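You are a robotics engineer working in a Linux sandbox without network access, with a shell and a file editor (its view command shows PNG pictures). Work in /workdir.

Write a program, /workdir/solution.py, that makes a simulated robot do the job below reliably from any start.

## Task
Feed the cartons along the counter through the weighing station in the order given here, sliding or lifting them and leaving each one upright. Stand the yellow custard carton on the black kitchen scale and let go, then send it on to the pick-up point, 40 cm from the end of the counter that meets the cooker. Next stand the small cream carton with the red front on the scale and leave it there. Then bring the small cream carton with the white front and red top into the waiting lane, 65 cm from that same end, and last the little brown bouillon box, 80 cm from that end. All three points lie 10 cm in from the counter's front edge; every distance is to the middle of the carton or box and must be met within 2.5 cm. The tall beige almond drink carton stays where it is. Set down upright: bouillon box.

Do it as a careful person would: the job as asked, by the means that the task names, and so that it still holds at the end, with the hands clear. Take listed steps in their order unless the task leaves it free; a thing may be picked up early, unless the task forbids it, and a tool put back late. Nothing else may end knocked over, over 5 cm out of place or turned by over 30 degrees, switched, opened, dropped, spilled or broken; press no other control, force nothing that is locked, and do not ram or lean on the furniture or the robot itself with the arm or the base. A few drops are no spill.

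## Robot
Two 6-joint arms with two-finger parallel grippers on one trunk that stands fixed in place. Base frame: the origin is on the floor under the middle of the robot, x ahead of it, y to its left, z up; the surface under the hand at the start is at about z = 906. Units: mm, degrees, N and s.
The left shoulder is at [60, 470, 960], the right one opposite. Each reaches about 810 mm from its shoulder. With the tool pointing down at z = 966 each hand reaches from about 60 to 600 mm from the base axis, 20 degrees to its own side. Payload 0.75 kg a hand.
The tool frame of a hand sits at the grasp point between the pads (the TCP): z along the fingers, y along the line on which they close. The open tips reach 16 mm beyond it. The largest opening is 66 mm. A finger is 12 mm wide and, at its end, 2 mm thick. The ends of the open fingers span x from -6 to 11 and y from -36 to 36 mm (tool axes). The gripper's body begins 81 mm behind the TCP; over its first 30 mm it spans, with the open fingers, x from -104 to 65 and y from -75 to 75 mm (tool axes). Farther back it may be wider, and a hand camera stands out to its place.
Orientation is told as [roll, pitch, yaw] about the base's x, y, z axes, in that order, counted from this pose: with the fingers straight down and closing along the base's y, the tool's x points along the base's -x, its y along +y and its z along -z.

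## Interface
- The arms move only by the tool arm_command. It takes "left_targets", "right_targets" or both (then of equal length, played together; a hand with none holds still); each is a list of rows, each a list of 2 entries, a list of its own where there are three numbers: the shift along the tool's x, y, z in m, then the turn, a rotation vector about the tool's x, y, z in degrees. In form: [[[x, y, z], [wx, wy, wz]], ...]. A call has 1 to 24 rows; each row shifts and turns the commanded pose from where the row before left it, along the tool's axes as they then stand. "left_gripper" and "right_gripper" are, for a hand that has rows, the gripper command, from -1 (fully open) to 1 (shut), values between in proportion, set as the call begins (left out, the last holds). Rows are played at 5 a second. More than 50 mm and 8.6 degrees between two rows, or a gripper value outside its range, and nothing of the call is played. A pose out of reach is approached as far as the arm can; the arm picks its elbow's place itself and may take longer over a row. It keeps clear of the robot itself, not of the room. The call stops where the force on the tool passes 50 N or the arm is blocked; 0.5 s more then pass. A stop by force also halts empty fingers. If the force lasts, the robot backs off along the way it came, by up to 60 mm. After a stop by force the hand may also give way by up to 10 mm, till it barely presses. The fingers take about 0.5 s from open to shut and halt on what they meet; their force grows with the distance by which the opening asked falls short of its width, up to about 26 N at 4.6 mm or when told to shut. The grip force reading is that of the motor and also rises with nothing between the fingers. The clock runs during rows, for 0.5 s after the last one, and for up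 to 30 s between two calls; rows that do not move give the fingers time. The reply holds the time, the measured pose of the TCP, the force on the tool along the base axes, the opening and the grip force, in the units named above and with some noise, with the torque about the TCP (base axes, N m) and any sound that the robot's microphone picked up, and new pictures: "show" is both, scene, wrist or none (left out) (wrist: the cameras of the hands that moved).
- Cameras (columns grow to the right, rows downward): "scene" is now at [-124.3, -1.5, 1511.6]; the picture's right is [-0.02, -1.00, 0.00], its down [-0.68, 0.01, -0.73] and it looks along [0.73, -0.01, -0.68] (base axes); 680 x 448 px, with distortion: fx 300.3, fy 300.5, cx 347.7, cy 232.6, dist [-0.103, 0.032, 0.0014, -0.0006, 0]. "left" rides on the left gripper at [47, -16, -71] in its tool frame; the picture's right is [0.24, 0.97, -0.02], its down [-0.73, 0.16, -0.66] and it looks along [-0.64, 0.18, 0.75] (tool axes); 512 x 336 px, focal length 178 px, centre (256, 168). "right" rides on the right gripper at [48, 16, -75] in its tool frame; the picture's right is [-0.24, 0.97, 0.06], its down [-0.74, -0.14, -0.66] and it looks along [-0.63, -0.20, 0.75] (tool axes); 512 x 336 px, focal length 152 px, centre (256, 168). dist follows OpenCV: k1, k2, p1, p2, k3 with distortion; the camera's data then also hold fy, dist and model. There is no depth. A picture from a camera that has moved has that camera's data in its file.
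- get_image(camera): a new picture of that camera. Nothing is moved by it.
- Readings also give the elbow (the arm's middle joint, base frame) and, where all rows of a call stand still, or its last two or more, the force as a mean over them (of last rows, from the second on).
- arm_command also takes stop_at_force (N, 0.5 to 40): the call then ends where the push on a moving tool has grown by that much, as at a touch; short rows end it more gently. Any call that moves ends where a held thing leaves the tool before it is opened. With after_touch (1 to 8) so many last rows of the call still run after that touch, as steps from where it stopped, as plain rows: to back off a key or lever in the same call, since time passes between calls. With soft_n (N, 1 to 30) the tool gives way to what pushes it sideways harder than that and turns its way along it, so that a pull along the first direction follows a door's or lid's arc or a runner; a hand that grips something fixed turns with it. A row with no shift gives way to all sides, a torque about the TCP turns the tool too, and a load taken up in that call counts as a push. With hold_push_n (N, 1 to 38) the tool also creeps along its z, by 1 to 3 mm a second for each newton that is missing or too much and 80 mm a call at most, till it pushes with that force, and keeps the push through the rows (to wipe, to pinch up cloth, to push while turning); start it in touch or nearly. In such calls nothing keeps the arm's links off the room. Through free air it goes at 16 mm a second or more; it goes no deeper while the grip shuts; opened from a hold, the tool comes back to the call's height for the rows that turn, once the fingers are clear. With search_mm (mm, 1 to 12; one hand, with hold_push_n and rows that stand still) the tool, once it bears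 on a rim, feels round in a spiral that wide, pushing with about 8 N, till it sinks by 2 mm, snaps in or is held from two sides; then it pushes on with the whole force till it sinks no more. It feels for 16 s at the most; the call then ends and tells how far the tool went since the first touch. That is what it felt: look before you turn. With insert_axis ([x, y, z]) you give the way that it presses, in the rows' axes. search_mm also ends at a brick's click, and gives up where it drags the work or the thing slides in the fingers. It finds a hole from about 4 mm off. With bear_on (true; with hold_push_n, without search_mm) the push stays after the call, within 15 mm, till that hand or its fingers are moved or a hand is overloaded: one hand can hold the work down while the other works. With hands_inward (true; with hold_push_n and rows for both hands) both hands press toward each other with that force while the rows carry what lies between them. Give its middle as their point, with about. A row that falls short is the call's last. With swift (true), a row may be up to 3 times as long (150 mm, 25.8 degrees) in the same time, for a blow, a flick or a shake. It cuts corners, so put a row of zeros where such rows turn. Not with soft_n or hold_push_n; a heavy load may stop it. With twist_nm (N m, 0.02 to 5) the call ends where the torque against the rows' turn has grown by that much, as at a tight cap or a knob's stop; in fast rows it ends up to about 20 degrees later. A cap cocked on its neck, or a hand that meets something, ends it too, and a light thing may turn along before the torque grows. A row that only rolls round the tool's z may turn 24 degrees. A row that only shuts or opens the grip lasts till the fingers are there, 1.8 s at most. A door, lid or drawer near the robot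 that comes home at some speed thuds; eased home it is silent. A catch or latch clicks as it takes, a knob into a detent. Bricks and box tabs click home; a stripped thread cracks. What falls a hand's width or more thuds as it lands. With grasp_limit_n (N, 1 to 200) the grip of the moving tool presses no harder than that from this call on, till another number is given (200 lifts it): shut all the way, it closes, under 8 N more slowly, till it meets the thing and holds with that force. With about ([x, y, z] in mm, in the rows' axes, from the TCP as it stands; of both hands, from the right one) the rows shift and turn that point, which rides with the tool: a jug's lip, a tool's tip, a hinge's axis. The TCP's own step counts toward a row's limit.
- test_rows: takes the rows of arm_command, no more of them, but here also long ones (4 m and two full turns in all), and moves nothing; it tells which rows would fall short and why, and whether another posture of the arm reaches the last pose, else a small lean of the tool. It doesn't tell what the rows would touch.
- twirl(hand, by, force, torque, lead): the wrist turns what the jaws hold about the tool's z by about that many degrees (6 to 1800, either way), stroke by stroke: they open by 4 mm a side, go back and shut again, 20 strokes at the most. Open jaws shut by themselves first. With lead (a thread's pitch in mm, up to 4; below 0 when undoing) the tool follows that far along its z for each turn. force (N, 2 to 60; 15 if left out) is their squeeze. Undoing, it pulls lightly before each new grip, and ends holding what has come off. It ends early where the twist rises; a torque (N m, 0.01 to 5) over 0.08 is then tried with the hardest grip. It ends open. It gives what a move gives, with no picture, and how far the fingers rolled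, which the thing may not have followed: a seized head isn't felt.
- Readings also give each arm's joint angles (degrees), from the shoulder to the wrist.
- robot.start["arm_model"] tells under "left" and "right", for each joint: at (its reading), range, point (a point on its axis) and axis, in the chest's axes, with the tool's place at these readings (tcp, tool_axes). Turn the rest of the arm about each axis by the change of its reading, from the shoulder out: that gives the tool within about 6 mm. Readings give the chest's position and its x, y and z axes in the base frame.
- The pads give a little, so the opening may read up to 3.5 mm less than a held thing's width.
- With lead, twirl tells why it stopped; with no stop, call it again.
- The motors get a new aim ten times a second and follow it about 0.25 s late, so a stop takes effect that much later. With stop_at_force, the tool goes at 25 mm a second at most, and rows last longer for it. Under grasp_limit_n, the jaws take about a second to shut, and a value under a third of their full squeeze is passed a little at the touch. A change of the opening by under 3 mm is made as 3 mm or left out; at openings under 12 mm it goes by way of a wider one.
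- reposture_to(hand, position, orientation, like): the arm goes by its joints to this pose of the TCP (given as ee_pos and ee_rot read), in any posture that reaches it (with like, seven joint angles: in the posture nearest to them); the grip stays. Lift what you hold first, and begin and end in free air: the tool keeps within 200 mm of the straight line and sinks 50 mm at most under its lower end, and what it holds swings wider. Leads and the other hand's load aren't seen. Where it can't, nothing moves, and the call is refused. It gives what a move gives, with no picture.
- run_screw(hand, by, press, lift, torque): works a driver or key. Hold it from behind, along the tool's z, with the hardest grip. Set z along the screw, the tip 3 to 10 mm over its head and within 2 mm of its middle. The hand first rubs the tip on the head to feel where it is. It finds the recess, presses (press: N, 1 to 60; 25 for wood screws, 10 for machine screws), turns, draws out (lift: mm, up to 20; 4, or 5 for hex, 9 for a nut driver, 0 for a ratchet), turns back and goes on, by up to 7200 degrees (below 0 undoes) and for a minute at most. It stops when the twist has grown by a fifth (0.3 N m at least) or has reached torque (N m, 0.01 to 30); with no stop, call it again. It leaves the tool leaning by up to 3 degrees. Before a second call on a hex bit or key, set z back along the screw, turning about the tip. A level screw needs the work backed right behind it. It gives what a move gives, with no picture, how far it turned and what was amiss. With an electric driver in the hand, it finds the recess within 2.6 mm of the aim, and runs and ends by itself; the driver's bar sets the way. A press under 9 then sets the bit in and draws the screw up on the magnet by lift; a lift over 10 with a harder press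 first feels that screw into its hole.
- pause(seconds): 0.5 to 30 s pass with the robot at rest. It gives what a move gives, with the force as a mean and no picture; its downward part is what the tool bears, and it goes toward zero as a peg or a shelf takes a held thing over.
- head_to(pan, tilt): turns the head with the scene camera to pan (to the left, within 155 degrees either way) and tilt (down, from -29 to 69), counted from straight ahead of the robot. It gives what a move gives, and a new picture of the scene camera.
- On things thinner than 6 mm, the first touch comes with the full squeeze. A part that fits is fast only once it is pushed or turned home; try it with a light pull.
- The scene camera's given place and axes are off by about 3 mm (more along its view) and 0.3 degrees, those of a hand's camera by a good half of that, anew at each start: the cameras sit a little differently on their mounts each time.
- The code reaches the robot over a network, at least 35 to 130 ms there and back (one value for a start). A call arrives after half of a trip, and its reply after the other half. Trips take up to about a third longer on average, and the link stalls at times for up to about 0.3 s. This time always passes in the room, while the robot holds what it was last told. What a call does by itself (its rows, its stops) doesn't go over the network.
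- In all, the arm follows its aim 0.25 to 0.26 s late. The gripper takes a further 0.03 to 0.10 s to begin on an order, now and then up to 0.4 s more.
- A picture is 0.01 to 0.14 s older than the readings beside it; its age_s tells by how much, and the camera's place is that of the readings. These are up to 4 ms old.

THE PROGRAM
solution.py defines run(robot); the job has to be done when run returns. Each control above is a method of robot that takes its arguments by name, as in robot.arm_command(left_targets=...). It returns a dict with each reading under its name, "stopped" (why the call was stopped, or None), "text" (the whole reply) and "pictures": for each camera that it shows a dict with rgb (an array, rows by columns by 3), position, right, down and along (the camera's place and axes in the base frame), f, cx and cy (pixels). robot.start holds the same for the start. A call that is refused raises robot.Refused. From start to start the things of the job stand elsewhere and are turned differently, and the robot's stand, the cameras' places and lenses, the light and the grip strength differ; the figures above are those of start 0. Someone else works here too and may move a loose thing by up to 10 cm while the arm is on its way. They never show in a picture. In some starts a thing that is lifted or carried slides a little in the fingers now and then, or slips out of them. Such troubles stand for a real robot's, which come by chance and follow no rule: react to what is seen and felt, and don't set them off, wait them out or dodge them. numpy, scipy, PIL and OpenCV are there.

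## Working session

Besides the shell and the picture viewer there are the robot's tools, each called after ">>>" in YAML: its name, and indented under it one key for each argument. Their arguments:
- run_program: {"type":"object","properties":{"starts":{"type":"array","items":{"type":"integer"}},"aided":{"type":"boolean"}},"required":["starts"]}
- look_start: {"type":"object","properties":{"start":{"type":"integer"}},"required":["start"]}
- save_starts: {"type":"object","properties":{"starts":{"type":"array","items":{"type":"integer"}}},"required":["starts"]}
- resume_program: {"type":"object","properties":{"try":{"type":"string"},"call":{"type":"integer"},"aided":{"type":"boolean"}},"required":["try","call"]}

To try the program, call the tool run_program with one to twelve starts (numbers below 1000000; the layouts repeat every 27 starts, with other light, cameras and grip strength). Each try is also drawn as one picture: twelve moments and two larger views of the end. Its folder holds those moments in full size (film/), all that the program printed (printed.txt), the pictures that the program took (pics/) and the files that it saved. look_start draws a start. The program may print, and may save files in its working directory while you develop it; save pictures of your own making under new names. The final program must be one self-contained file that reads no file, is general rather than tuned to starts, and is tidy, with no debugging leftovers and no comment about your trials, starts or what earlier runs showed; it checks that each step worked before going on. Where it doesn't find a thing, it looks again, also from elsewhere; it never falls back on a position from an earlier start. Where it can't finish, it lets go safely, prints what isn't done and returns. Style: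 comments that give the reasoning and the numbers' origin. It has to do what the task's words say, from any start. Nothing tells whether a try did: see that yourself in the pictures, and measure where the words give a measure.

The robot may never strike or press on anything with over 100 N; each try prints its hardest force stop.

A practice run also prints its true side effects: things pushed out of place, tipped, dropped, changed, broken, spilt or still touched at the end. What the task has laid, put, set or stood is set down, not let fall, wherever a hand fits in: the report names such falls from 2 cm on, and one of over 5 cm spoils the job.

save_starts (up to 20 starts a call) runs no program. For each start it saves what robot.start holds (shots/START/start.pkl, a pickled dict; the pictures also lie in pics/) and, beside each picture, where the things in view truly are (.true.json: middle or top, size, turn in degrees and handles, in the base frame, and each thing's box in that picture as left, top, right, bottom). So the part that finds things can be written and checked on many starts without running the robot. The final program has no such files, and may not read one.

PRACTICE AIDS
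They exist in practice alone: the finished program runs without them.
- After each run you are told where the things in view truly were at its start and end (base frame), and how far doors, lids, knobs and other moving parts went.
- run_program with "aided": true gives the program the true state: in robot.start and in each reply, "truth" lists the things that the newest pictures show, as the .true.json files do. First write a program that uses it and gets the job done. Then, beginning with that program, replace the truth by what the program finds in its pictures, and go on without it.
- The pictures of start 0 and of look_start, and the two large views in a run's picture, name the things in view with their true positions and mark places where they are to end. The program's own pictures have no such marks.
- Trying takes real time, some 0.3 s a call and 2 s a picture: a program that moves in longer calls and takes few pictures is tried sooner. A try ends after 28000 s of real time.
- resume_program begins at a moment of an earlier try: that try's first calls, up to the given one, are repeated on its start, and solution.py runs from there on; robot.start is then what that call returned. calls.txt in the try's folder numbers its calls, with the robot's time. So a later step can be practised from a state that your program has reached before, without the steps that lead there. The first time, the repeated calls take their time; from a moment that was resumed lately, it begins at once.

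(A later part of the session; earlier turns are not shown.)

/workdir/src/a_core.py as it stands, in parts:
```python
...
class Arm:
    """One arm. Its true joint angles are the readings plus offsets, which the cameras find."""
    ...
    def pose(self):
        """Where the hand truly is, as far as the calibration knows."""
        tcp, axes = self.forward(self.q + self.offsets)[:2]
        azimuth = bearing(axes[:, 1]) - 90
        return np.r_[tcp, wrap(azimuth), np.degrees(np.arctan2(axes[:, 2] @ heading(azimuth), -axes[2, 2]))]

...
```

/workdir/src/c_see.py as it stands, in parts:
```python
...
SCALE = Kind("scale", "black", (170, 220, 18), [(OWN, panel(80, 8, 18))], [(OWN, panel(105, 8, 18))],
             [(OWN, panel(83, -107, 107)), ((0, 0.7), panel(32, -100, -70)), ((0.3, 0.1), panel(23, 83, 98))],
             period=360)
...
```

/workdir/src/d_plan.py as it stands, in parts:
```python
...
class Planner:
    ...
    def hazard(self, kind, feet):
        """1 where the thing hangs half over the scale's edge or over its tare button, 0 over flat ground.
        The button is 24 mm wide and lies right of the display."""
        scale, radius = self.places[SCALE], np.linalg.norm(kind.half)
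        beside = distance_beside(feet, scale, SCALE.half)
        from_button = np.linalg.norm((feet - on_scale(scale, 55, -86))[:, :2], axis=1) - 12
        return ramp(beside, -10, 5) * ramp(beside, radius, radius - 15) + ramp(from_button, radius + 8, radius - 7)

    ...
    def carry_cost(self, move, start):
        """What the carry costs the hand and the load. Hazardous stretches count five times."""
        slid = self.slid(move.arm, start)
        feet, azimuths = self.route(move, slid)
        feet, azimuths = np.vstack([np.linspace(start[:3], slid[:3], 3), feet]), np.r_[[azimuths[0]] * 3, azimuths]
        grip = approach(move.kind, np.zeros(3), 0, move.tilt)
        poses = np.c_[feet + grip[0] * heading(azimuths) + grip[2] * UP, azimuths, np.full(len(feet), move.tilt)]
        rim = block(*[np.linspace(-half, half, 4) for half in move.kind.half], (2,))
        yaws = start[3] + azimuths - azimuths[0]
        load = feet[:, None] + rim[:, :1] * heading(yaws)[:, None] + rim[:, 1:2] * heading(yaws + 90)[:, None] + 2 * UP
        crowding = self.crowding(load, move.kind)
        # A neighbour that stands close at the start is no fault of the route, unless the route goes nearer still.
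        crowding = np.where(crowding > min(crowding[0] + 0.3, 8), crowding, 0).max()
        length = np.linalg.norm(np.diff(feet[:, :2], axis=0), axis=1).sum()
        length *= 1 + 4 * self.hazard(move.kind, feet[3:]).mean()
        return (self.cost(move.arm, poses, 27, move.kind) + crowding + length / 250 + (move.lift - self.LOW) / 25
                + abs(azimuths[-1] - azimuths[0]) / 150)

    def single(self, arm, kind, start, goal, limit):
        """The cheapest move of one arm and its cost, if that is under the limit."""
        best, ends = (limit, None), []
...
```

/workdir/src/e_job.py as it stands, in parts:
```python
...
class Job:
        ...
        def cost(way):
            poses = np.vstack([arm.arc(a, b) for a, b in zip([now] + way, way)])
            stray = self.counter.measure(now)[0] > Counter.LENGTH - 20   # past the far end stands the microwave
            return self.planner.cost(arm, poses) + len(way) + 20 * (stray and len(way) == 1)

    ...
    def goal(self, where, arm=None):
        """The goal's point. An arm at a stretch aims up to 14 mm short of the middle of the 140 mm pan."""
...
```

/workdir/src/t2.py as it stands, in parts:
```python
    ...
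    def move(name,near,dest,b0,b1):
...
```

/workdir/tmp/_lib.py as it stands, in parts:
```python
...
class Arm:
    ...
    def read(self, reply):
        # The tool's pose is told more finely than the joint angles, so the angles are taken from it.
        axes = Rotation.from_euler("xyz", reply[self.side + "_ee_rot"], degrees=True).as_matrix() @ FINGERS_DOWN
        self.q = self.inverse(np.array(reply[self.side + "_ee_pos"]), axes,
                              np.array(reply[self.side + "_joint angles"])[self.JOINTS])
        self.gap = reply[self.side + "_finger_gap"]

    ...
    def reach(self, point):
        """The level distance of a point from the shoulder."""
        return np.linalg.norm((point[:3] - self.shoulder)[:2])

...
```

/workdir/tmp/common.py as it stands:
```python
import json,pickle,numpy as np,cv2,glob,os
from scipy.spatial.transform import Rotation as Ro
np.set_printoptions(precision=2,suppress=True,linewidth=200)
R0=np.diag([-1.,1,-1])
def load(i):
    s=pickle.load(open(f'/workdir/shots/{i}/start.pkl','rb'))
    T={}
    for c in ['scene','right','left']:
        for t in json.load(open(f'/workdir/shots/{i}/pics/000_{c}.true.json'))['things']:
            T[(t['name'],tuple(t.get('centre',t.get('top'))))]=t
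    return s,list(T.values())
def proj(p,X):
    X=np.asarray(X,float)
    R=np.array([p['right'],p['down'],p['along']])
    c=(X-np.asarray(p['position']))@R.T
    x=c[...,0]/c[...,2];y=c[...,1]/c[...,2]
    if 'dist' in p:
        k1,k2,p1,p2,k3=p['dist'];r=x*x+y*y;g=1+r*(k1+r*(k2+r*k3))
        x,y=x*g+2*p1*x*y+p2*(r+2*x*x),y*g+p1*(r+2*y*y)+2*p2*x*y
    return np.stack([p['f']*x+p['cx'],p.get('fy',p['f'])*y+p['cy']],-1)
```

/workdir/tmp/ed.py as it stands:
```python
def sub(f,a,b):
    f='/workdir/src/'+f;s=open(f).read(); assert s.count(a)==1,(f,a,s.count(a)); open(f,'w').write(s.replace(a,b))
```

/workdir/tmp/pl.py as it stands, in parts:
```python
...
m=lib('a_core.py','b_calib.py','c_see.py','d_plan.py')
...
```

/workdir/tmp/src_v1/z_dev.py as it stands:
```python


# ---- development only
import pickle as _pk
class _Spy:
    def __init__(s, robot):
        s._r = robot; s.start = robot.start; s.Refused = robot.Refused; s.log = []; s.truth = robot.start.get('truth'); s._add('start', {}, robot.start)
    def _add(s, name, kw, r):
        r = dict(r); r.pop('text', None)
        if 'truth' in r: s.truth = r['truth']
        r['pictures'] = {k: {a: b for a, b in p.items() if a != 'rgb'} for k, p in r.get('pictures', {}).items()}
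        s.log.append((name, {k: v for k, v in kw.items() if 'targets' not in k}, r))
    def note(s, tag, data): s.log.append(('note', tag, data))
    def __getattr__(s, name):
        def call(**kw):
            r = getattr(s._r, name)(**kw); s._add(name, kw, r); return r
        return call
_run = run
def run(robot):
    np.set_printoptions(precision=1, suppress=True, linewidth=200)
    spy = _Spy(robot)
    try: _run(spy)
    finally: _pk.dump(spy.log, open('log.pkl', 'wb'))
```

View /workdir/tmp/s328.png

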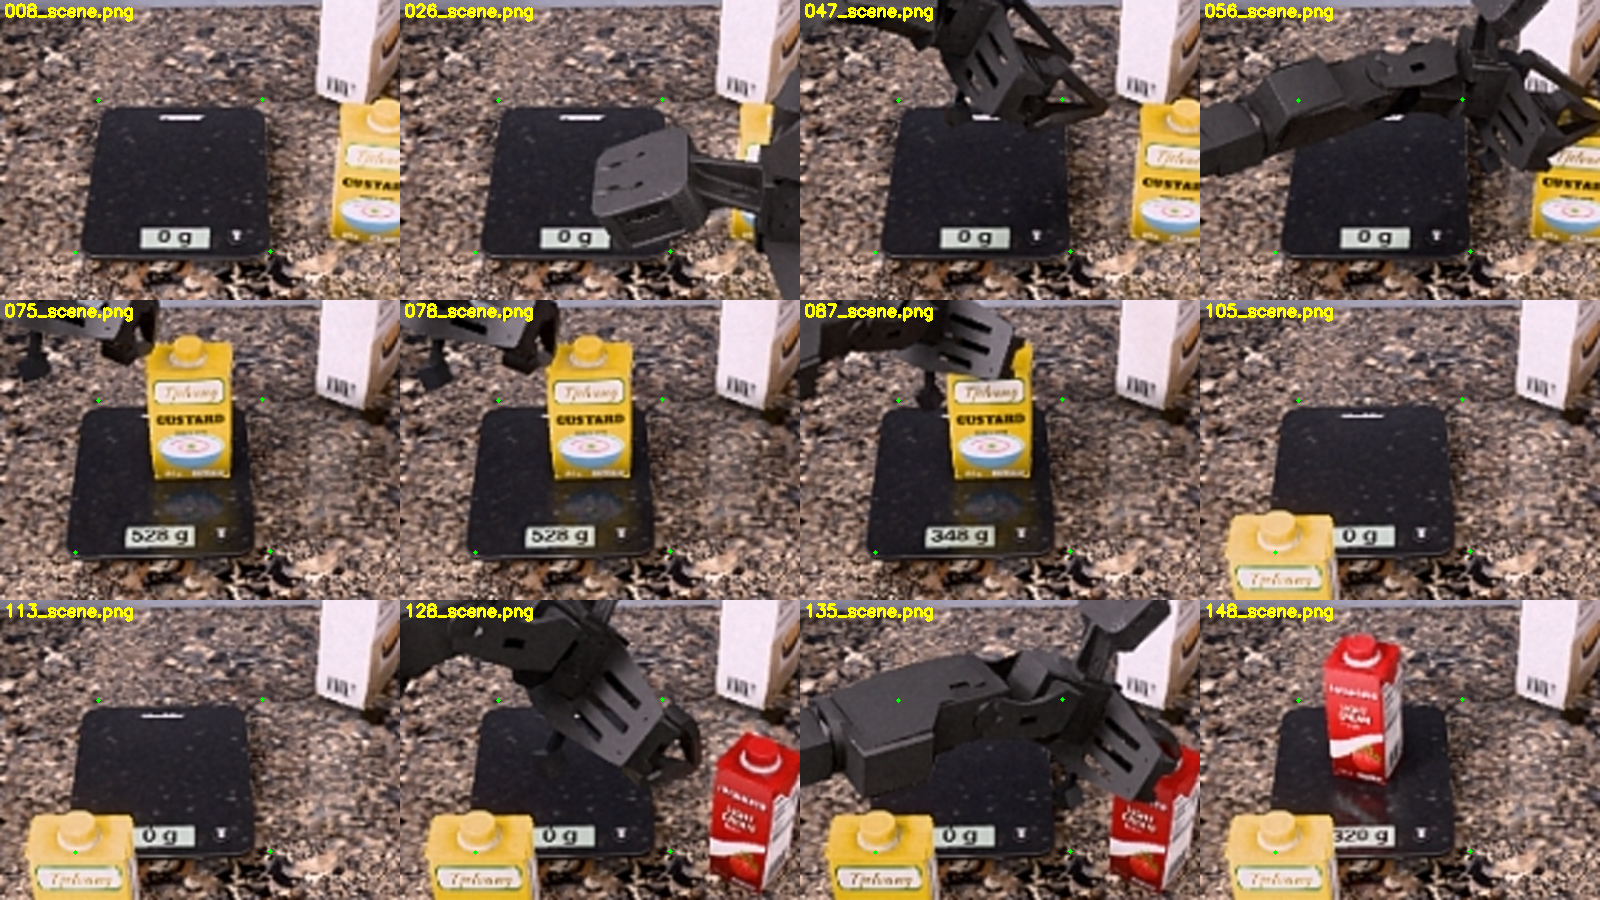

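```bash
cd /workdir && cp solution.py tmp/final_b7ee.py && cat src/z_dev.py && cat > solution.py <<'E'
def run(robot):
    s=robot.start
    print({k:s[k] for k in s if k.startswith('left_') or k in('time','stopped')})
    r=robot.get_image(camera='scene'); r=robot.get_image(camera='left')
    for t in r.get('truth',[]):
        if 'custard' in t['name'] or 'scale' in t['name']: print(t)
E
```

```text
# ---- development only
import pickle as _pk, time as _tm, traceback as _tb
class _Spy:
    def __init__(s, robot):
        s._r = robot; s.start = robot.start; s.Refused = robot.Refused; s.log = []; s.truth = robot.start.get('truth'); s._add('start', {}, robot.start); s.n = 0
    def _add(s, name, kw, r):
        r = dict(r); r.pop('text', None)
        if 'truth' in r: s.truth = r['truth']
        r['pictures'] = {k: {a: b for a, b in p.items() if a != 'rgb'} for k, p in r.get('pictures', {}).items()}
        s.log.append((name, {k: v for k, v in kw.items() if 'targets' not in k}, r))
    def note(s, tag, data): s.log.append(('note', tag, data))
    def __getattr__(s, name):
        def call(**kw):
            r = getattr(s._r, name)(**kw); s.n += 1; s._add(name, kw, r); return r
        return call
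_run = run
def run(robot):
    np.set_printoptions(precision=1, suppress=True, linewidth=200)
    spy = _Spy(robot); T = []; J = []
    def say(*a): T.append(f'{spy.n:3d} ' + ' '.join(str(x) for x in a))
    def wrap_(cls, name, after, before=None):
        f = getattr(cls, name)
        def g(s, *a, **k):
            b = before(s, *a, **k) if before else None
            try: r = f(s, *a, **k)
            except Exception as e: say('EXC in', name, repr(e)[:150]); raise
            after(s, r, b, *a, **k); return r
        setattr(cls, name, g)
    uv = lambda j, p: np.r_[j.counter.measure(p), p[2] - j.counter.corner[2], p[3:]].round().astype(int)
    show = lambda j: ' '.join(f'{k.name[:3]}{uv(j, p)}' for k, p in j.places.items())
    wrap_(Job, '__init__', lambda s, r, b, *a: J.append(s))
    wrap_(Arm, 'send', lambda s, r, b, aims, **o: spy.note('send', dict(side=s.side, aims=np.array(aims), q0=b[0], aim0=b[1], q=s.q.copy(), sense=s.sense.copy(), gap=s.gap, load=s.load, off=s.offsets.copy(), force=r[s.side + '_wrist_force'], o=o)), lambda s, *a, **k: (s.q.copy(), s.aim.copy()))
    wrap_(Arm, 'settle', lambda s, r, b, g, *w, **k: say('   settle', b[0], *(('->', (s.pose() - g)[:3], spy.n - b[1]) if spy.n > b[1] else ())), lambda s, g, *w, **k: ((s.pose() - g)[:3], spy.n))
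    wrap_(Arm, 'follow', lambda s, r, b, p: spy.note('follow', dict(want=np.array(p[-1]), got=s.pose(), load=s.load, n=spy.n)))
    wrap_(Job, 'search', lambda s, r, b, l: say('search', len(l), show(s), f'{_tm.process_time() - b:.0f}s'), lambda *a: _tm.process_time())
    wrap_(Job, 'recheck', lambda s, r, b, l, *a: say('  recheck', *[f"{k.name[:3]}{(s.places[k] - p)[[0, 1, 3]].round().astype(int) if k in s.places else ' LOST'}" for k, p in b.items() if s.places.get(k) is not p]), lambda s, *a: dict(s.places))
    wrap_(Job, 'calibrate', lambda s, r, b, a: say('calib', a.side, sum(v[0] is a for v in s.calibration.views), 'level', round(s.calibration.level, 1), a.offsets, a.mount_error, s.calibration.scene_error))
    wrap_(Planner, 'plan', lambda s, m, b, *a, **k: say('PLAN', m.kind.name[:5], m.arm.side, 'tilt', m.tilt, 'az', np.round(m.azimuths), 'via', uv(J[0], m.via)[:2], 'goal', uv(J[0], m.goal), 'lift', m.lift, f'{_tm.process_time() - b:.0f}s'), lambda *a, **k: _tm.process_time())
    wrap_(Job, 'pick', lambda s, r, b, m, f: (say(' pick', r, 'gap', m.arm.gap, *max(near, key=lambda x: x[0], default=())), near.clear()))
    wrap_(Job, 'deliver', lambda s, r, b, k, w: say('DELIVERED', k.name[:5], w, round(s.miss(k, w), 1)))
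    wrap_(Job, 'review', lambda s, r, b: say('REVIEW', [round(float(s.miss(*x)), 1) for x in STEPS[1:]], show(s), 'corner', s.counter.corner, round(s.counter.yaw, 2)))
    wrap_(Look, '__init__', lambda s, r, b, c, h, g: spy.note('look', dict(pos=c.position, axes=c.axes, given=c.picture['position'], mask=np.packbits(h), granite=g, n=spy.n, places={k.name: p for k, p in J[0].places.items()}, counter=(J[0].counter.corner, J[0].counter.yaw))))
    _refine = refine; near = []
    def ref(looks, kind, place, others=(), free_height=False):
        r = _refine(looks, kind, place, others, free_height)
        if free_height: near.append((round(r[1]), round(r[2], 2), r[0] - J[0].places[kind]))
        return r
    globals()['refine'] = ref
    try: _run(spy)
    except Exception: print(_tb.format_exc()[-900:])
    finally:
        _pk.dump(spy.log, open('log.pkl', 'wb')); open('trace.txt', 'w').write('\n'.join(T) + '\n')
```

>>> resume_program:
  try: "031_start328"
  call: 44
  aided: true

```text
start 328: the program ran to its end; ended at 135 s after 2 calls; force stops 0; side effects: passata carton is still touched; passata carton/cap is still touched; picture: runs/032_start328/film.png
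truly, at the start (base frame, mm): custard carton middle [514.0, -85.0, 971.0], turned -94.0 degrees; kitchen scale pan top [572.0, 99.0, 922.0], turned -86.0 degrees; counter worktop top [588.0, 27.0, 904.0], turned -84.0 degrees; light cream carton middle [505.0, -179.0, 971.0], turned -133.0 degrees; light cream carton middle [485.0, -331.0, 971.0], turned -26.0 degrees; bouillon box middle [352.0, -394.0, 940.0], turned -84.0 degrees; lid middle [485.0, -331.0, 1035.0], turned -26.0 degrees; lid middle [505.0, -179.0, 1035.0], turned -133.0 degrees; kitchen scale tare button middle [471.0, 38.0, 923.0], slid to -0.0 (shut 0.0, open 2.0); lid middle [514.0, -85.0, 1035.0], turned -94.0 degrees; blender speed dial middle [617.0, -249.0, 989.0], turned to 0.0 degrees (shut 0.0, open 120.0); kitchen scale middle [554.0, 98.0, 913.0], turned -86.0 degrees; blender jug middle [704.0, -288.0, 1157.0], turned -99.0 degrees; blender lid middle [708.0, -264.0, 1267.0], turned -99.0 degrees; blender middle [708.0, -264.0, 979.0], turned -99.0 degrees
truly, at the end (base frame, mm): custard carton middle [497.0, -63.0, 976.0], turned -98.0 degrees; kitchen scale pan top [572.0, 99.0, 922.0], turned -86.0 degrees; light cream carton middle [505.0, -179.0, 971.0], turned -133.0 degrees; light cream carton middle [485.0, -331.0, 971.0], turned -26.0 degrees; bouillon box middle [352.0, -394.0, 940.0], turned -84.0 degrees; lid middle [487.0, -45.0, 1038.0], turned -99.0 degrees; lid middle [505.0, -179.0, 1035.0], turned -133.0 degrees; kitchen scale tare button middle [471.0, 38.0, 923.0], slid to -0.0 (shut 0.0, open 2.0); kitchen scale middle [554.0, 98.0, 913.0], turned -86.0 degrees; blender speed dial middle [617.0, -249.0, 989.0], turned to 0.0 degrees (shut 0.0, open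 120.0); almond drink carton middle [744.0, -79.0, 1006.0], turned -27.0 degrees; lid middle [744.0, -79.0, 1105.0], turned -27.0 degrees; mug middle [152.0, -766.0, 952.0], turned 47.0 degrees; lid middle [485.0, -331.0, 1035.0], turned -26.0 degrees; sponge middle [-75.0, -771.0, 921.0]; blender middle [708.0, -264.0, 979.0], turned -99.0 degrees
truly, parts that move: kitchen scale tare button slides from 0 (shut) to 2 (open) mm: -0 at the start, -0 to -0 on the way, -0 at the end; blender speed dial turns from 0 (shut) to 120 (open) degrees: 0 at the start, 0 to 0 on the way, 0 at the end; cooker oven dial turns from 0 (shut) to 260 (open) degrees: 0 at the start, 0 to 0 on the way, 0 at the end; cooker front right knob turns from 0 (shut) to 160 (open) degrees: 0 at the start, 0 to 0 on the way, 0 at the end; top sink unit drawer slides from 0 (shut) to 475 (open) mm: 0 at the start, 0 to 0 on the way, 0 at the end; top counter drawer slides from 0 (shut) to 475 (open) mm: 0 at the start, 0 to 0 on the way, 0 at the end
{'stopped': None, 'time': 135.2, 'left_ee_pos': [489.5, -45.1, 1050.9], 'left_ee_rot': [-9.8, -71.2, -54.2], 'left_wrist_force': [15.8, -16.5, -3.7], 'left_torque': [-0.05, -0.11, -0.22], 'left_finger_gap': 24.4, 'left_grasp_force': 29.3, 'left_joint angles': [44.6, 29.5, 0.0, 75.4, 76.2, 19.4, -78.7], 'left_elbow': [202.0, 330.1, 1192.0]}
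{'name': 'custard carton', 'centre': [497.0, -63.0, 976.0], 'size': [75.0, 47.0, 133.0], 'yaw': -98.0, 'tilt': 18, 'foot_top_z': [899.0, 1053.0]}
{'name': 'kitchen scale pan', 'top': [572.0, 99.0, 922.0], 'size': [146.0, 140.0], 'yaw': -86.0}
{'name': 'kitchen scale tare button', 'centre': [471.0, 38.0, 923.0], 'handles': [[471.0, 38.0, 925.0]], 'moves': 'slides', 'axis': [0.0, 0.0, -1.0], 'now': -0.0, 'shut_open': [0.0, 2.0]}
{'name': 'kitchen scale', 'centre': [554.0, 98.0, 913.0], 'size': [170.0, 220.0, 18.0], 'yaw': -86.0, 'tilt': 0, 'foot_top_z': [904.0, 922.0]}
```

>>> resume_program:
  try: "031_start328"
  call: 46
  aided: true

```text
start 328: the program ran to its end; ended at 139 s after 2 calls; force stops 0; side effects: passata carton/cap is still touched; picture: runs/033_start328/film.png
truly, at the start (base frame, mm): custard carton middle [514.0, -85.0, 971.0], turned -94.0 degrees; kitchen scale pan top [572.0, 99.0, 922.0], turned -86.0 degrees; counter worktop top [588.0, 27.0, 904.0], turned -84.0 degrees; light cream carton middle [505.0, -179.0, 971.0], turned -133.0 degrees; light cream carton middle [485.0, -331.0, 971.0], turned -26.0 degrees; bouillon box middle [352.0, -394.0, 940.0], turned -84.0 degrees; lid middle [485.0, -331.0, 1035.0], turned -26.0 degrees; lid middle [505.0, -179.0, 1035.0], turned -133.0 degrees; kitchen scale tare button middle [471.0, 38.0, 923.0], slid to -0.0 (shut 0.0, open 2.0); lid middle [514.0, -85.0, 1035.0], turned -94.0 degrees; blender speed dial middle [617.0, -249.0, 989.0], turned to 0.0 degrees (shut 0.0, open 120.0); kitchen scale middle [554.0, 98.0, 913.0], turned -86.0 degrees; blender jug middle [704.0, -288.0, 1157.0], turned -99.0 degrees; blender lid middle [708.0, -264.0, 1267.0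], turned -99.0 degrees; blender middle [708.0, -264.0, 979.0], turned -99.0 degrees
truly, at the end (base frame, mm): custard carton middle [545.0, -43.0, 1000.0], turned -97.0 degrees; kitchen scale pan top [572.0, 99.0, 922.0], turned -86.0 degrees; counter worktop top [588.0, 27.0, 904.0], turned -84.0 degrees; light cream carton middle [505.0, -179.0, 971.0], turned -133.0 degrees; light cream carton middle [485.0, -331.0, 971.0], turned -26.0 degrees; bouillon box middle [352.0, -394.0, 940.0], turned -84.0 degrees; lid middle [536.0, -32.0, 1063.0], turned -97.0 degrees; lid middle [505.0, -179.0, 1035.0], turned -133.0 degrees; kitchen scale tare button middle [471.0, 38.0, 923.0], slid to -0.0 (shut 0.0, open 2.0); kitchen scale middle [554.0, 98.0, 913.0], turned -86.0 degrees; lid middle [744.0, -79.0, 1105.0], turned -27.0 degrees; almond drink carton middle [744.0, -79.0, 1006.0], turned -27.0 degrees; blender speed dial middle [617.0, -249.0, 989.0], turned to 0.0 degrees (shut 0.0, open 120.0); mug middle [152.0, -766.0, 952.0], turned 47.0 degrees; blender jug middle [704.0, -288.0, 1157.0], turned -99.0 degrees; blender middle [708.0, -264.0, 979.0], turned -99.0 degrees
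truly, parts that move: kitchen scale tare button slides from 0 (shut) to 2 (open) mm: -0 at the start, -0 to -0 on the way, -0 at the end; blender speed dial turns from 0 (shut) to 120 (open) degrees: 0 at the start, 0 to 0 on the way, 0 at the end
{'stopped': None, 'time': 139.0, 'left_ee_pos': [538.3, -31.7, 1076.1], 'left_ee_rot': [-10.9, -71.1, -51.5], 'left_wrist_force': [-18.6, 12.8, -3.7], 'left_torque': [0.07, -0.03, 0.06], 'left_finger_gap': 24.1, 'left_grasp_force': 28.7, 'left_joint angles': [40.3, 33.9, 0.0, 63.0, 60.1, 25.1, -61.5], 'left_elbow': [225.0, 330.1, 1176.0]}
{'name': 'custard carton', 'centre': [545.0, -43.0, 1000.0], 'size': [75.0, 47.0, 133.0], 'yaw': -97.0, 'tilt': 12, 'foot_top_z': [926.0, 1074.0]}
{'name': 'kitchen scale pan', 'top': [572.0, 99.0, 922.0], 'size': [146.0, 140.0], 'yaw': -86.0}
{'name': 'kitchen scale tare button', 'centre': [471.0, 38.0, 923.0], 'handles': [[471.0, 38.0, 925.0]], 'moves': 'slides', 'axis': [0.0, 0.0, -1.0], 'now': -0.0, 'shut_open': [0.0, 2.0]}
{'name': 'kitchen scale', 'centre': [554.0, 98.0, 913.0], 'size': [170.0, 220.0, 18.0], 'yaw': -86.0, 'tilt': 0, 'foot_top_z': [904.0, 922.0]}
```

>>> resume_program:
  try: "031_start328"
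  call: 47
  aided: true

```text
start 328: the program ran to its end; ended at 142 s after 2 calls; force stops 0; side effects: passata carton/cap is still touched; picture: runs/034_start328/film.png
truly, at the start (base frame, mm): custard carton middle [514.0, -85.0, 971.0], turned -94.0 degrees; kitchen scale pan top [572.0, 99.0, 922.0], turned -86.0 degrees; counter worktop top [588.0, 27.0, 904.0], turned -84.0 degrees; light cream carton middle [505.0, -179.0, 971.0], turned -133.0 degrees; light cream carton middle [485.0, -331.0, 971.0], turned -26.0 degrees; bouillon box middle [352.0, -394.0, 940.0], turned -84.0 degrees; lid middle [485.0, -331.0, 1035.0], turned -26.0 degrees; lid middle [505.0, -179.0, 1035.0], turned -133.0 degrees; kitchen scale tare button middle [471.0, 38.0, 923.0], slid to -0.0 (shut 0.0, open 2.0); lid middle [514.0, -85.0, 1035.0], turned -94.0 degrees; blender speed dial middle [617.0, -249.0, 989.0], turned to 0.0 degrees (shut 0.0, open 120.0); kitchen scale middle [554.0, 98.0, 913.0], turned -86.0 degrees; blender jug middle [704.0, -288.0, 1157.0], turned -99.0 degrees; blender lid middle [708.0, -264.0, 1267.0], turned -99.0 degrees; blender middle [708.0, -264.0, 979.0], turned -99.0 degrees
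truly, at the end (base frame, mm): custard carton middle [582.0, 71.0, 997.0], turned -93.0 degrees; kitchen scale pan top [572.0, 116.0, 922.0], turned -84.0 degrees; counter worktop top [588.0, 27.0, 904.0], turned -84.0 degrees; light cream carton middle [505.0, -179.0, 971.0], turned -133.0 degrees; light cream carton middle [485.0, -331.0, 971.0], turned -26.0 degrees; bouillon box middle [352.0, -394.0, 940.0], turned -84.0 degrees; lid middle [566.0, 102.0, 1050.0], turned -93.0 degrees; kitchen scale middle [554.0, 114.0, 913.0], turned -84.0 degrees; kitchen scale tare button middle [474.0, 51.0, 923.0], slid to -0.0 (shut 0.0, open 2.0); lid middle [744.0, -79.0, 1105.0], turned -27.0 degrees; almond drink carton middle [744.0, -79.0, 1006.0], turned -27.0 degrees; mug middle [152.0, -766.0, 952.0], turned 47.0 degrees; lid middle [505.0, -179.0, 1035.0], turned -133.0 degrees; wooden spoon middle [671.0, 388.0, 1063.0], turned -94.0 degrees; sponge middle [-75.0, -771.0, 921.0]; slotted spoon middle [623.0, 426.0, 1075.0], turned -169.0 degrees
truly, parts that move: kitchen scale tare button slides from 0 (shut) to 2 (open) mm: -0 at the start, -0 to -0 on the way, -0 at the end; blender speed dial turns from 0 (shut) to 120 (open) degrees: 0 at the start, 0 to 0 on the way, 0 at the end
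{'stopped': None, 'time': 141.9, 'left_ee_pos': [569.2, 101.9, 1068.0], 'left_ee_rot': [-12.8, -69.9, -44.2], 'left_wrist_force': [20.0, -13.0, -4.6], 'left_torque': [0.24, -0.11, 0.33], 'left_finger_gap': 22.9, 'left_grasp_force': 32.0, 'left_joint angles': [27.0, 22.5, 0.0, 82.8, 77.1, 29.6, -82.0], 'left_elbow': [211.0, 393.1, 1214.0]}
{'name': 'custard carton', 'centre': [582.0, 71.0, 997.0], 'size': [75.0, 47.0, 133.0], 'yaw': -93.0, 'tilt': 33, 'foot_top_z': [917.0, 1076.0]}
{'name': 'kitchen scale pan', 'top': [572.0, 116.0, 922.0], 'size': [146.0, 140.0], 'yaw': -84.0}
{'name': 'kitchen scale', 'centre': [554.0, 114.0, 913.0], 'size': [170.0, 220.0, 18.0], 'yaw': -84.0, 'tilt': 0, 'foot_top_z': [904.0, 922.0]}
{'name': 'kitchen scale tare button', 'centre': [474.0, 51.0, 923.0], 'handles': [[474.0, 51.0, 925.0]], 'moves': 'slides', 'axis': [0.0, 0.0, -1.0], 'now': -0.0, 'shut_open': [0.0, 2.0]}
```

```bash
cd /workdir && cp tmp/final_b7ee.py solution.py && cat tmp/pl2.py && ls runs/*/log.pkl | wc -l && python3 - <<'E'
import pickle,glob,numpy as np
np.set_printoptions(precision=1,suppress=True,linewidth=200)
rows=[]
for f in sorted(glob.glob('runs/02[1-9]_*/log.pkl')):
    L=pickle.load(open(f,'rb'));prev=None;side=None;last=None
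    for e in L:
        if e[0]=='note' and e[1]=='send': side=e[2]['side'];last=e[2]
        if e[0]=='note' and e[1]=='follow':
            d=e[2]
            if prev is not None and d['load']>3 and np.linalg.norm((d['want']-prev)[:2])>25:
                sh=np.array([60,470 if side=='left' else -470])
                rows.append((f.split('/')[1],side,d['load'],np.linalg.norm(prev[:2]-sh),np.linalg.norm(d['want'][:2]-sh),(d['got']-d['want'])[2],d['want'][2]-prev[2],(last['q']-last['q0'])[1],d['n']))
            prev=d['got']
for w in(6.5,3.2):
    z=np.array([r[5] for r in rows if r[2]==w]);print(w,len(z),np.percentile(z,[0,2,10,50,90,98,100]))
for r in sorted(rows,key=lambda r:r[5])[:22]: print(r[:2],np.array(r[2:]))
E
```

```text
from pl import *
import multiprocessing as mp
def job(i):
    A,F,P,pan=world(i);pl=m.Planner(F,P);out=f'{i:2d}:';t0=time.process_time();fees={A[1]:0,A[0]:1.5};tot=np.zeros(2)
    onpan=lambda a:a.nearer(pan,np.clip(a.reach(pan)-670,0,14));S=P[m.SCALE];tare=pan+55*m.heading(S[3])-104*m.heading(S[3]+90)
    for k,gf in((m.CUSTARD,onpan),(m.CUSTARD,lambda a:F.point(400,100)),(m.RED_CREAM,onpan),(m.WHITE_CREAM,lambda a:F.point(650,100)),(m.BOUILLON,lambda a:F.point(800,100))):
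        for leg in range(4):
            try: mv=pl.plan(fees,k,gf,True)
            except m.Trouble as e: out+=' FAIL';break
            a=mv.arm;fees[a]=0;feet,az=pl.route(mv,pl.slid(a,P[k]))
            t=np.linspace(0,len(feet)-1,300);f=np.stack([np.interp(t,range(len(feet)),feet[:,j]) for j in range(3)],-1);yaw=P[k][3]+np.interp(t,range(len(feet)),az-az[0])
            ds=np.linalg.norm(np.diff(f[:,:2],axis=0),axis=1).mean()
            b=m.distance_beside(f,S,m.SCALE.half);edge=((b>0)&(b<k.half.mean()*1.2)).sum()*ds
            tb=sum(m.distance_beside(tare,np.r_[p,y],k.half)<12 for p,y in zip(f,yaw))*ds;tot+=edge,tb
            out+=f" {a.side[0]}{mv.tilt} c{pl.carry_cost(mv,P[k]):.1f}"+(f' e{edge:.0f}' if edge else '')+(f' T{tb:.0f}' if tb else '')+('' if np.allclose(mv.via,(P[k][:3]+mv.goal)/2) else 'V')+('H' if mv.lift>50 else '')
            P[k]=np.r_[mv.goal,P[k][3]+mv.azimuths[1]-mv.azimuths[0]]
            if np.allclose(mv.goal,gf(a)): break
        out+=' |'
    return out+f' {time.process_time()-t0:.0f}s',tot
R=mp.Pool(2).map(job,range(27),1)
if len(sys.argv)>1: print('\n'.join(r[0] for r in R))
print(np.mean([r[1] for r in R],0),sum(r[1][1]>0 for r in R),sum('FAIL' in r[0] for r in R),sum(r[0].count(' c') for r in R))
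57
6.5 93 [-31.3 -12.   -7.    0.5   5.5  10.2  12. ]
3.2 92 [-7.7 -5.8 -2.3  0.5  3.5 10.6 11.3]
('024_start56', 'left') [  6.5 675.4 621.3 -31.3  13.6 -13.4  63. ]
('024_start74', 'right') [  6.5 700.5 694.1 -12.   -2.2  -0.3  51. ]
('025_start67', 'left') [  6.5 669.1 589.3 -12.    0.3 -14.5  82. ]
('025_start58', 'left') [  6.5 690.2 623.8 -11.3  -1.1 -12.2  46. ]
('024_start74', 'right') [  6.5 696.  668.  -11.1  -6.   -4.1  52. ]
('025_start58', 'left') [  6.5 624.6 535.   -9.4   0.3 -17.6  63. ]
('025_start71', 'left') [  6.5 673.2 595.2  -9.    0.7 -15.   86. ]
('024_start64', 'right') [  6.5 671.9 670.9  -8.9  -1.2   0.4  46. ]
('025_start58', 'left') [  3.2 660.4 651.   -7.7  10.9  -2.2 104. ]
('024_start57', 'right') [  6.5 668.5 614.9  -7.6  -3.2 -10.8  48. ]
('024_start67', 'left') [  6.5 670.3 588.9  -7.3   3.1 -16.5 120. ]
('024_start67', 'left') [  3.2 619.3 606.9  -6.5  18.3  -6.1 161. ]
('025_start67', 'left') [  6.5 568.8 577.4  -6.1  20.7  -3.   62. ]
('025_start71', 'right') [  3.2 562.1 538.7  -5.6   0.9  -4.3 107. ]
('024_start56', 'right') [  6.5 673.3 647.2  -5.1  17.4  -4.9  31. ]
('025_start71', 'right') [  6.5 608.1 572.2  -5.1   8.   -7.9  31. ]
('025_start83', 'left') [  6.5 731.  671.3  -4.8   5.4  -5.8  81. ]
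('024_start56', 'right') [  6.5 723.4 671.3  -4.4   4.7 -12.5  29. ]
('024_start56', 'left') [  6.5 613.6 608.3  -4.1  -1.8  -1.3  67. ]
('025_start83', 'left') [  3.2 675.4 663.4  -3.9  18.8  -5.  127. ]
('024_start56', 'left') [  6.5 735.9 651.4  -3.7   4.5  -8.1  86. ]
('025_start83', 'left') [  6.5 674.8 593.2  -3.5  -1.5 -14.9  83. ]
```

```bash
cd /workdir/tmp && cat pl.py | head -30 && python3 - <<'E'
s=open('pl2.py').read()
s=s.replace("+('H' if mv.lift>50 else '')","+('H' if mv.lift>50 else '')+(f' [r{a.reach(P[k]):.0f}>{a.reach(mv.via):.0f}>{a.reach(mv.goal):.0f}]' if k is m.CUSTARD or a.reach(P[k])>675 else '')")
open('pl3.py','w').write(s)
E
time python3 pl3.py v
```

```text
import sys,time;sys.path.insert(0,'/workdir/tmp')
from logs import *
from common import load
m=lib('a_core.py','b_calib.py','c_see.py','d_plan.py')
def world(i):
    s,T=load(i);g=lambda n:[t for t in T if t['name']==n];w=g('counter worktop')
    class Rb: start=s
    A=[m.Arm(Rb,x) for x in('left','right')];c=m.Camera(s['pictures']['scene']);hid=m.outline(c,A[0].solids()+A[1].solids())
    Z=g('kitchen scale pan')[0]['top'][2]-17.7
    F=m.Counter(np.array(w[0]['top'])-543*m.heading(w[0]['yaw'])-308*m.heading(w[0]['yaw']+90),w[0]['yaw']) if w else m.find_counter(c,hid,Z)
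    F.corner[2]=Z
    cr=sorted(g('light cream carton'),key=lambda t:F.measure(np.array(t['centre']))[0]);pl=lambda t:np.r_[t['centre'][:2],Z,t['yaw']];t=g('kitchen scale pan')[0]
    P={m.CUSTARD:pl(g('custard carton')[0]),m.RED_CREAM:pl(cr[0]),m.WHITE_CREAM:pl(cr[1]),m.BOUILLON:pl(g('bouillon box')[0]),m.SCALE:np.r_[np.array(t['top'])-18*m.heading(t['yaw']+90)-17.7*m.UP,t['yaw']]}
    if g('blender lid'): P[m.BLENDER]=pl(g('blender lid')[0])
    return A,F,P,np.array(t['top'])
if __name__=='__main__':
  for i in map(int,sys.argv[1:]) if sys.argv[1:] else range(27):
    A,F,P,pan=world(i);pl=m.Planner(F,P);out=f'{i}:';t0=time.time();fees={A[1]:0,A[0]:1.5}
    onpan=lambda a:pan-np.clip(np.linalg.norm((pan-a.shoulder)[:2])-650,0,12)*m.heading(m.bearing(pan-a.shoulder))
    for k,gf in((m.CUSTARD,onpan),(m.CUSTARD,lambda a:F.point(400,100)),(m.RED_CREAM,onpan),(m.WHITE_CREAM,lambda a:F.point(650,100)),(m.BOUILLON,lambda a:F.point(800,100))):
        for leg in range(3):
            try: mv=pl.plan(fees,k,gf,leg==0)
            except m.Trouble as e: out+=' FAIL';break
            a=mv.arm;fees[a]=0;ends=np.array([m.approach(k,f,az,mv.tilt,0) for f,az in zip((P[k],mv.goal),mv.azimuths)]);ends[:,2]+=10
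            span=np.linalg.norm(ends[:,:3]-a.hand*m.tool_axes(ends)[...,2]-a.shoulder,axis=1).max()
            out+=f" {a.side[0]}{mv.tilt} s{span:.0f} c{pl.carry_cost(mv,P[k]):.1f}"+('' if np.allclose(mv.via,(P[k][:3]+mv.goal)/2) else 'V')+('H' if mv.lift>50 else '')
            P[k]=np.r_[mv.goal,P[k][3]+mv.azimuths[1]-mv.azimuths[0]]
            if np.allclose(mv.goal,gf(a)): break
        out+=' |'
    print(out,f'{time.time()-t0:.1f}s')
 0: r65 c2.3 e37V [r528>597>694] | r65 c2.5 e41 [r694>671>676] | r65 c2.9 e31V | r42 c1.4 | r0 c1.5 | 5s
 1: r65 c2.2 e37V [r536>603>693] | r65 c2.3 e35V [r693>688>586] | r65 c2.7 e31V | r50 c1.3 | r0 c1.0 | 5s
 2: r70 c3.4V [r722>659>619] l70 c6.2 e35V [r671>603>730] | l70 c5.9 e36 [r730>613>505] | r60 c1.3 l70 c7.4 e37 T67V | r42 c1.3 | r50 c1.7 | 40s
 3: r60 c1.6 e37 [r579>612>657] | r60 c1.8 e37V [r657>619>473] | r60 c1.9 e32 | r42 c1.1 | r20 c1.0 | 3s
 4: l70 c3.3 e35V [r717>706>632] | l50 c1.5 e37 [r632>536>445] | r42 c0.6 l60 c1.6 e43V | r42 c1.2 | r0 c1.2 | 14s
 5: r65 c1.7 e36 [r552>615>681] | r65 c1.9 e37V [r681>672>643] | r65 c2.3 e31V | r42 c1.5 | r0 c1.7 | 3s
 6: r60 c2.1 e42V [r485>554>670] | r60 c1.8 e38 [r670>622>597] | r60 c2.6 e36 | r42 c1.3 | r0 c1.2 | 4s
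 7: r42 c1.5 e37V [r451>505>549] | r42 c1.7 e39V [r549>397>409] | r35 c2.0 e34V | r35 c1.4 | r0 c0.9 | 3s
 8: r42 c1.2 e36 [r464>515>571] | r42 c1.7 e37V [r571>554>395] | r42 c1.8 e31 | r35 c1.0 | r0 c0.8 | 2s
 9: r50 c1.4 e37 [r463>527>601] | r50 c1.8 e39 [r601>556>543] | r50 c1.7 e31 | r42 c1.7 | r0 c1.4 | 3s
10: r70 c3.3 e35 [r600>655>713] | r70 c3.9 e38V [r713>687>664] | r70 c3.9 e31V | r42 c1.6 | r0 c1.5 | 4s
11: r65 c1.6 e35 [r526>595>670] | r60 c1.8 e36 [r670>631>603] | r65 c2.1 e31V | r42 c1.2 | r0 c1.3 | 4s
12: r55 c1.6 e36 [r486>569>656] | r60 c1.6 e36V [r656>657>642] | r55 c2.1 e32 | r42 c1.5 | r10 c1.6 | 3s
13: r50 c0.9V [r615>563>582] l65 c1.7 e36V [r572>567>674] | l65 c1.6 e35 [r674>584>500] | r42 c0.9 l65 c3.1 e31 T87V | r42 c1.1 | r0 c0.8 | 24s
14: r50 c1.5 e36 [r500>549>612] | r50 c1.6 e37V [r612>601>439] | r50 c1.9 e32V | r35 c1.0 | r0 c0.8 | 3s
15: r65 c2.2 e37 [r545>615>688] | r70 c1.8 e37 [r688>650>625] | r65 c2.6 e32 | r42 c1.1 | r0 c1.0 | 4s
16: r60 c1.5 e36 [r547>608>671] | r60 c1.6 e38 [r671>648>641] | r60 c2.3 e31V | r42 c1.1 | r10 c0.9 | 3s
17: r50 c1.0 [r610>596>597] l70 c1.7 e36V [r595>587>682] | l65 c1.8 e35V [r682>666>521] | r42 c1.0 l65 c3.9 e36 T77V | r42 c1.1 | r0 c1.1 | 11s
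18: r70 c4.0 e36 [r542>629>717] | l60 c2.0 e36V [r668>492>503] | r70 c4.4 e31V | r50 c1.2 | r0 c0.9 | 11s
19: r42 c1.7 e40V [r461>515>579] | r42 c1.7 e37V [r579>424>438] | r42 c1.9 e36V | r42 c1.3 | r0 c1.1 | 3s
20: r70 c4.6 e36 [r602>661>724] | r70 c5.6 e36V [r724>712>673] | r70 c5.2 e31 | r42 c1.6 | r0 c1.6 | 11s
21: r42 c1.3 e36 [r433>497>569] | r42 c1.4 e35 [r569>504>451] | r42 c1.8 e32 | r42 c1.1 | r0 c0.9 | 2s
22: r70 c4.0 e36 [r604>657>717] | r70 c4.2 e35V [r717>694>595] | r70 c4.5 e31 | r42 c1.2 | r20 c1.3 | 5s
23: r60 c1.8 e37V [r530>598>671] | r60 c1.8 e36V [r671>620>637] | r60 c2.2 e33V | r42 c1.5 | r10 c1.5 | 3s
24: r65 c1.9 e37 [r577>629>686] | r65 c2.1 e37V [r686>649>604] | r70 c2.1 e31V | r42 c1.6 | r0 c1.5 | 3s
25: r42 c1.5 e37 [r409>492>583] | r42 c1.7 e35 [r583>509>457] | r42 c2.0 e31 | r42 c1.5 | r0 c1.0 | 2s
26: r70 c3.3 e36 [r630>669>712] | r70 c3.9 e35V [r712>681>512] | r70 c4.2 e31 | r42 c1.5 | r10 c1.2 | 4s
[105.7    8.53] 3 0 142
real	1m36.142s
user	3m5.456s
sys	0m0.507s
```

```bash
cd /workdir && cat tmp/ed.py && python3 - <<'E'
import sys;sys.path.insert(0,'tmp')
from ed import sub
sub('d_plan.py','''        length *= 1 + 4 * self.hazard(move.kind, feet[3:]).mean()
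        return (self.cost(move.arm, poses, 27, move.kind) + crowding + length / 250 + (move.lift - self.LOW) / 25
                + abs(azimuths[-1] - azimuths[0]) / 150)
''','''        length *= 1 + 4 * self.hazard(move.kind, feet[3:]).mean()
        # A slid carton may hang askew, and its low corner would catch on the way up the scale: better grip it anew.
        snag = np.linalg.norm(slid - start) / 4 if move.goal[2] > start[2] + SCALE.height / 2 else 0
        return (self.cost(move.arm, poses, 27, move.kind) + crowding + length / 250 + (move.lift - self.LOW) / 25
                + abs(azimuths[-1] - azimuths[0]) / 150 + snag)
''')
E
cat > src/y_tilt.py <<'E'


# ---- development only: true tilt of the load after each call
_send0 = Arm.send
def _send1(s, aims, **o):
    r = _send0(s, aims, **o)
    if s.load > 3:
        T = s.robot.get_image(camera=s.side).get('truth', []); p = s.pose()
        c = min((t for t in T if 'carton' in t['name']), key=lambda t: np.linalg.norm(np.array(t['centre']) - p[:3]), default=None)
        if c: open('tilt.txt', 'a').write(f"{r['time']} {s.side[0]} {c['name'][:3]} r{s.reach(p):.0f} tilt {c.get('tilt')} foot {c.get('foot_top_z', [0])[0]:.0f} c {c['centre']} gap {s.gap} pan {[t['top'] for t in T if 'scale pan' in t['name']]}\n")
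    return r
Arm.send = _send1
E
./build.sh a_core.py b_calib.py c_see.py d_plan.py e_job.py y_tilt.py z_dev.py; cd tmp; python3 pl3.py v | sed -n '3p;5p;14p;18p;19p;28p'
```

```text
def sub(f,a,b):
    f='/workdir/src/'+f;s=open(f).read(); assert s.count(a)==1,(f,a,s.count(a)); open(f,'w').write(s.replace(a,b))
 2: r70 c3.4V [r722>659>619] l70 c6.2 e35V [r671>603>730] | l70 c5.9 e36 [r730>613>505] | r60 c1.3 l70 c7.4 e37 T67V | r42 c1.3 | r50 c1.7 | 39s
 4: r42 c0.8 [r595>580>575] l50 c1.9 e46V [r576>506>632] | l50 c1.5 e37 [r632>536>445] | r42 c0.6 l60 c1.6 e43V | r42 c1.2 | r0 c1.2 | 21s
13: r50 c0.9V [r615>563>582] l65 c1.7 e36V [r572>567>674] | l65 c1.6 e35 [r674>584>500] | r42 c0.9 l65 c3.1 e31 T87V | r42 c1.1 | r0 c0.8 | 24s
17: r50 c1.0 [r610>596>597] l70 c1.7 e36V [r595>587>682] | l65 c1.8 e35V [r682>666>521] | r42 c1.0 l65 c3.9 e36 T77V | r42 c1.1 | r0 c1.1 | 11s
18: r70 c4.0 e36 [r542>629>717] | l60 c2.0 e36V [r668>492>503] | r70 c4.4 e31V | r50 c1.2 | r0 c0.9 | 12s
[106.11   8.53] 3 0 143
```

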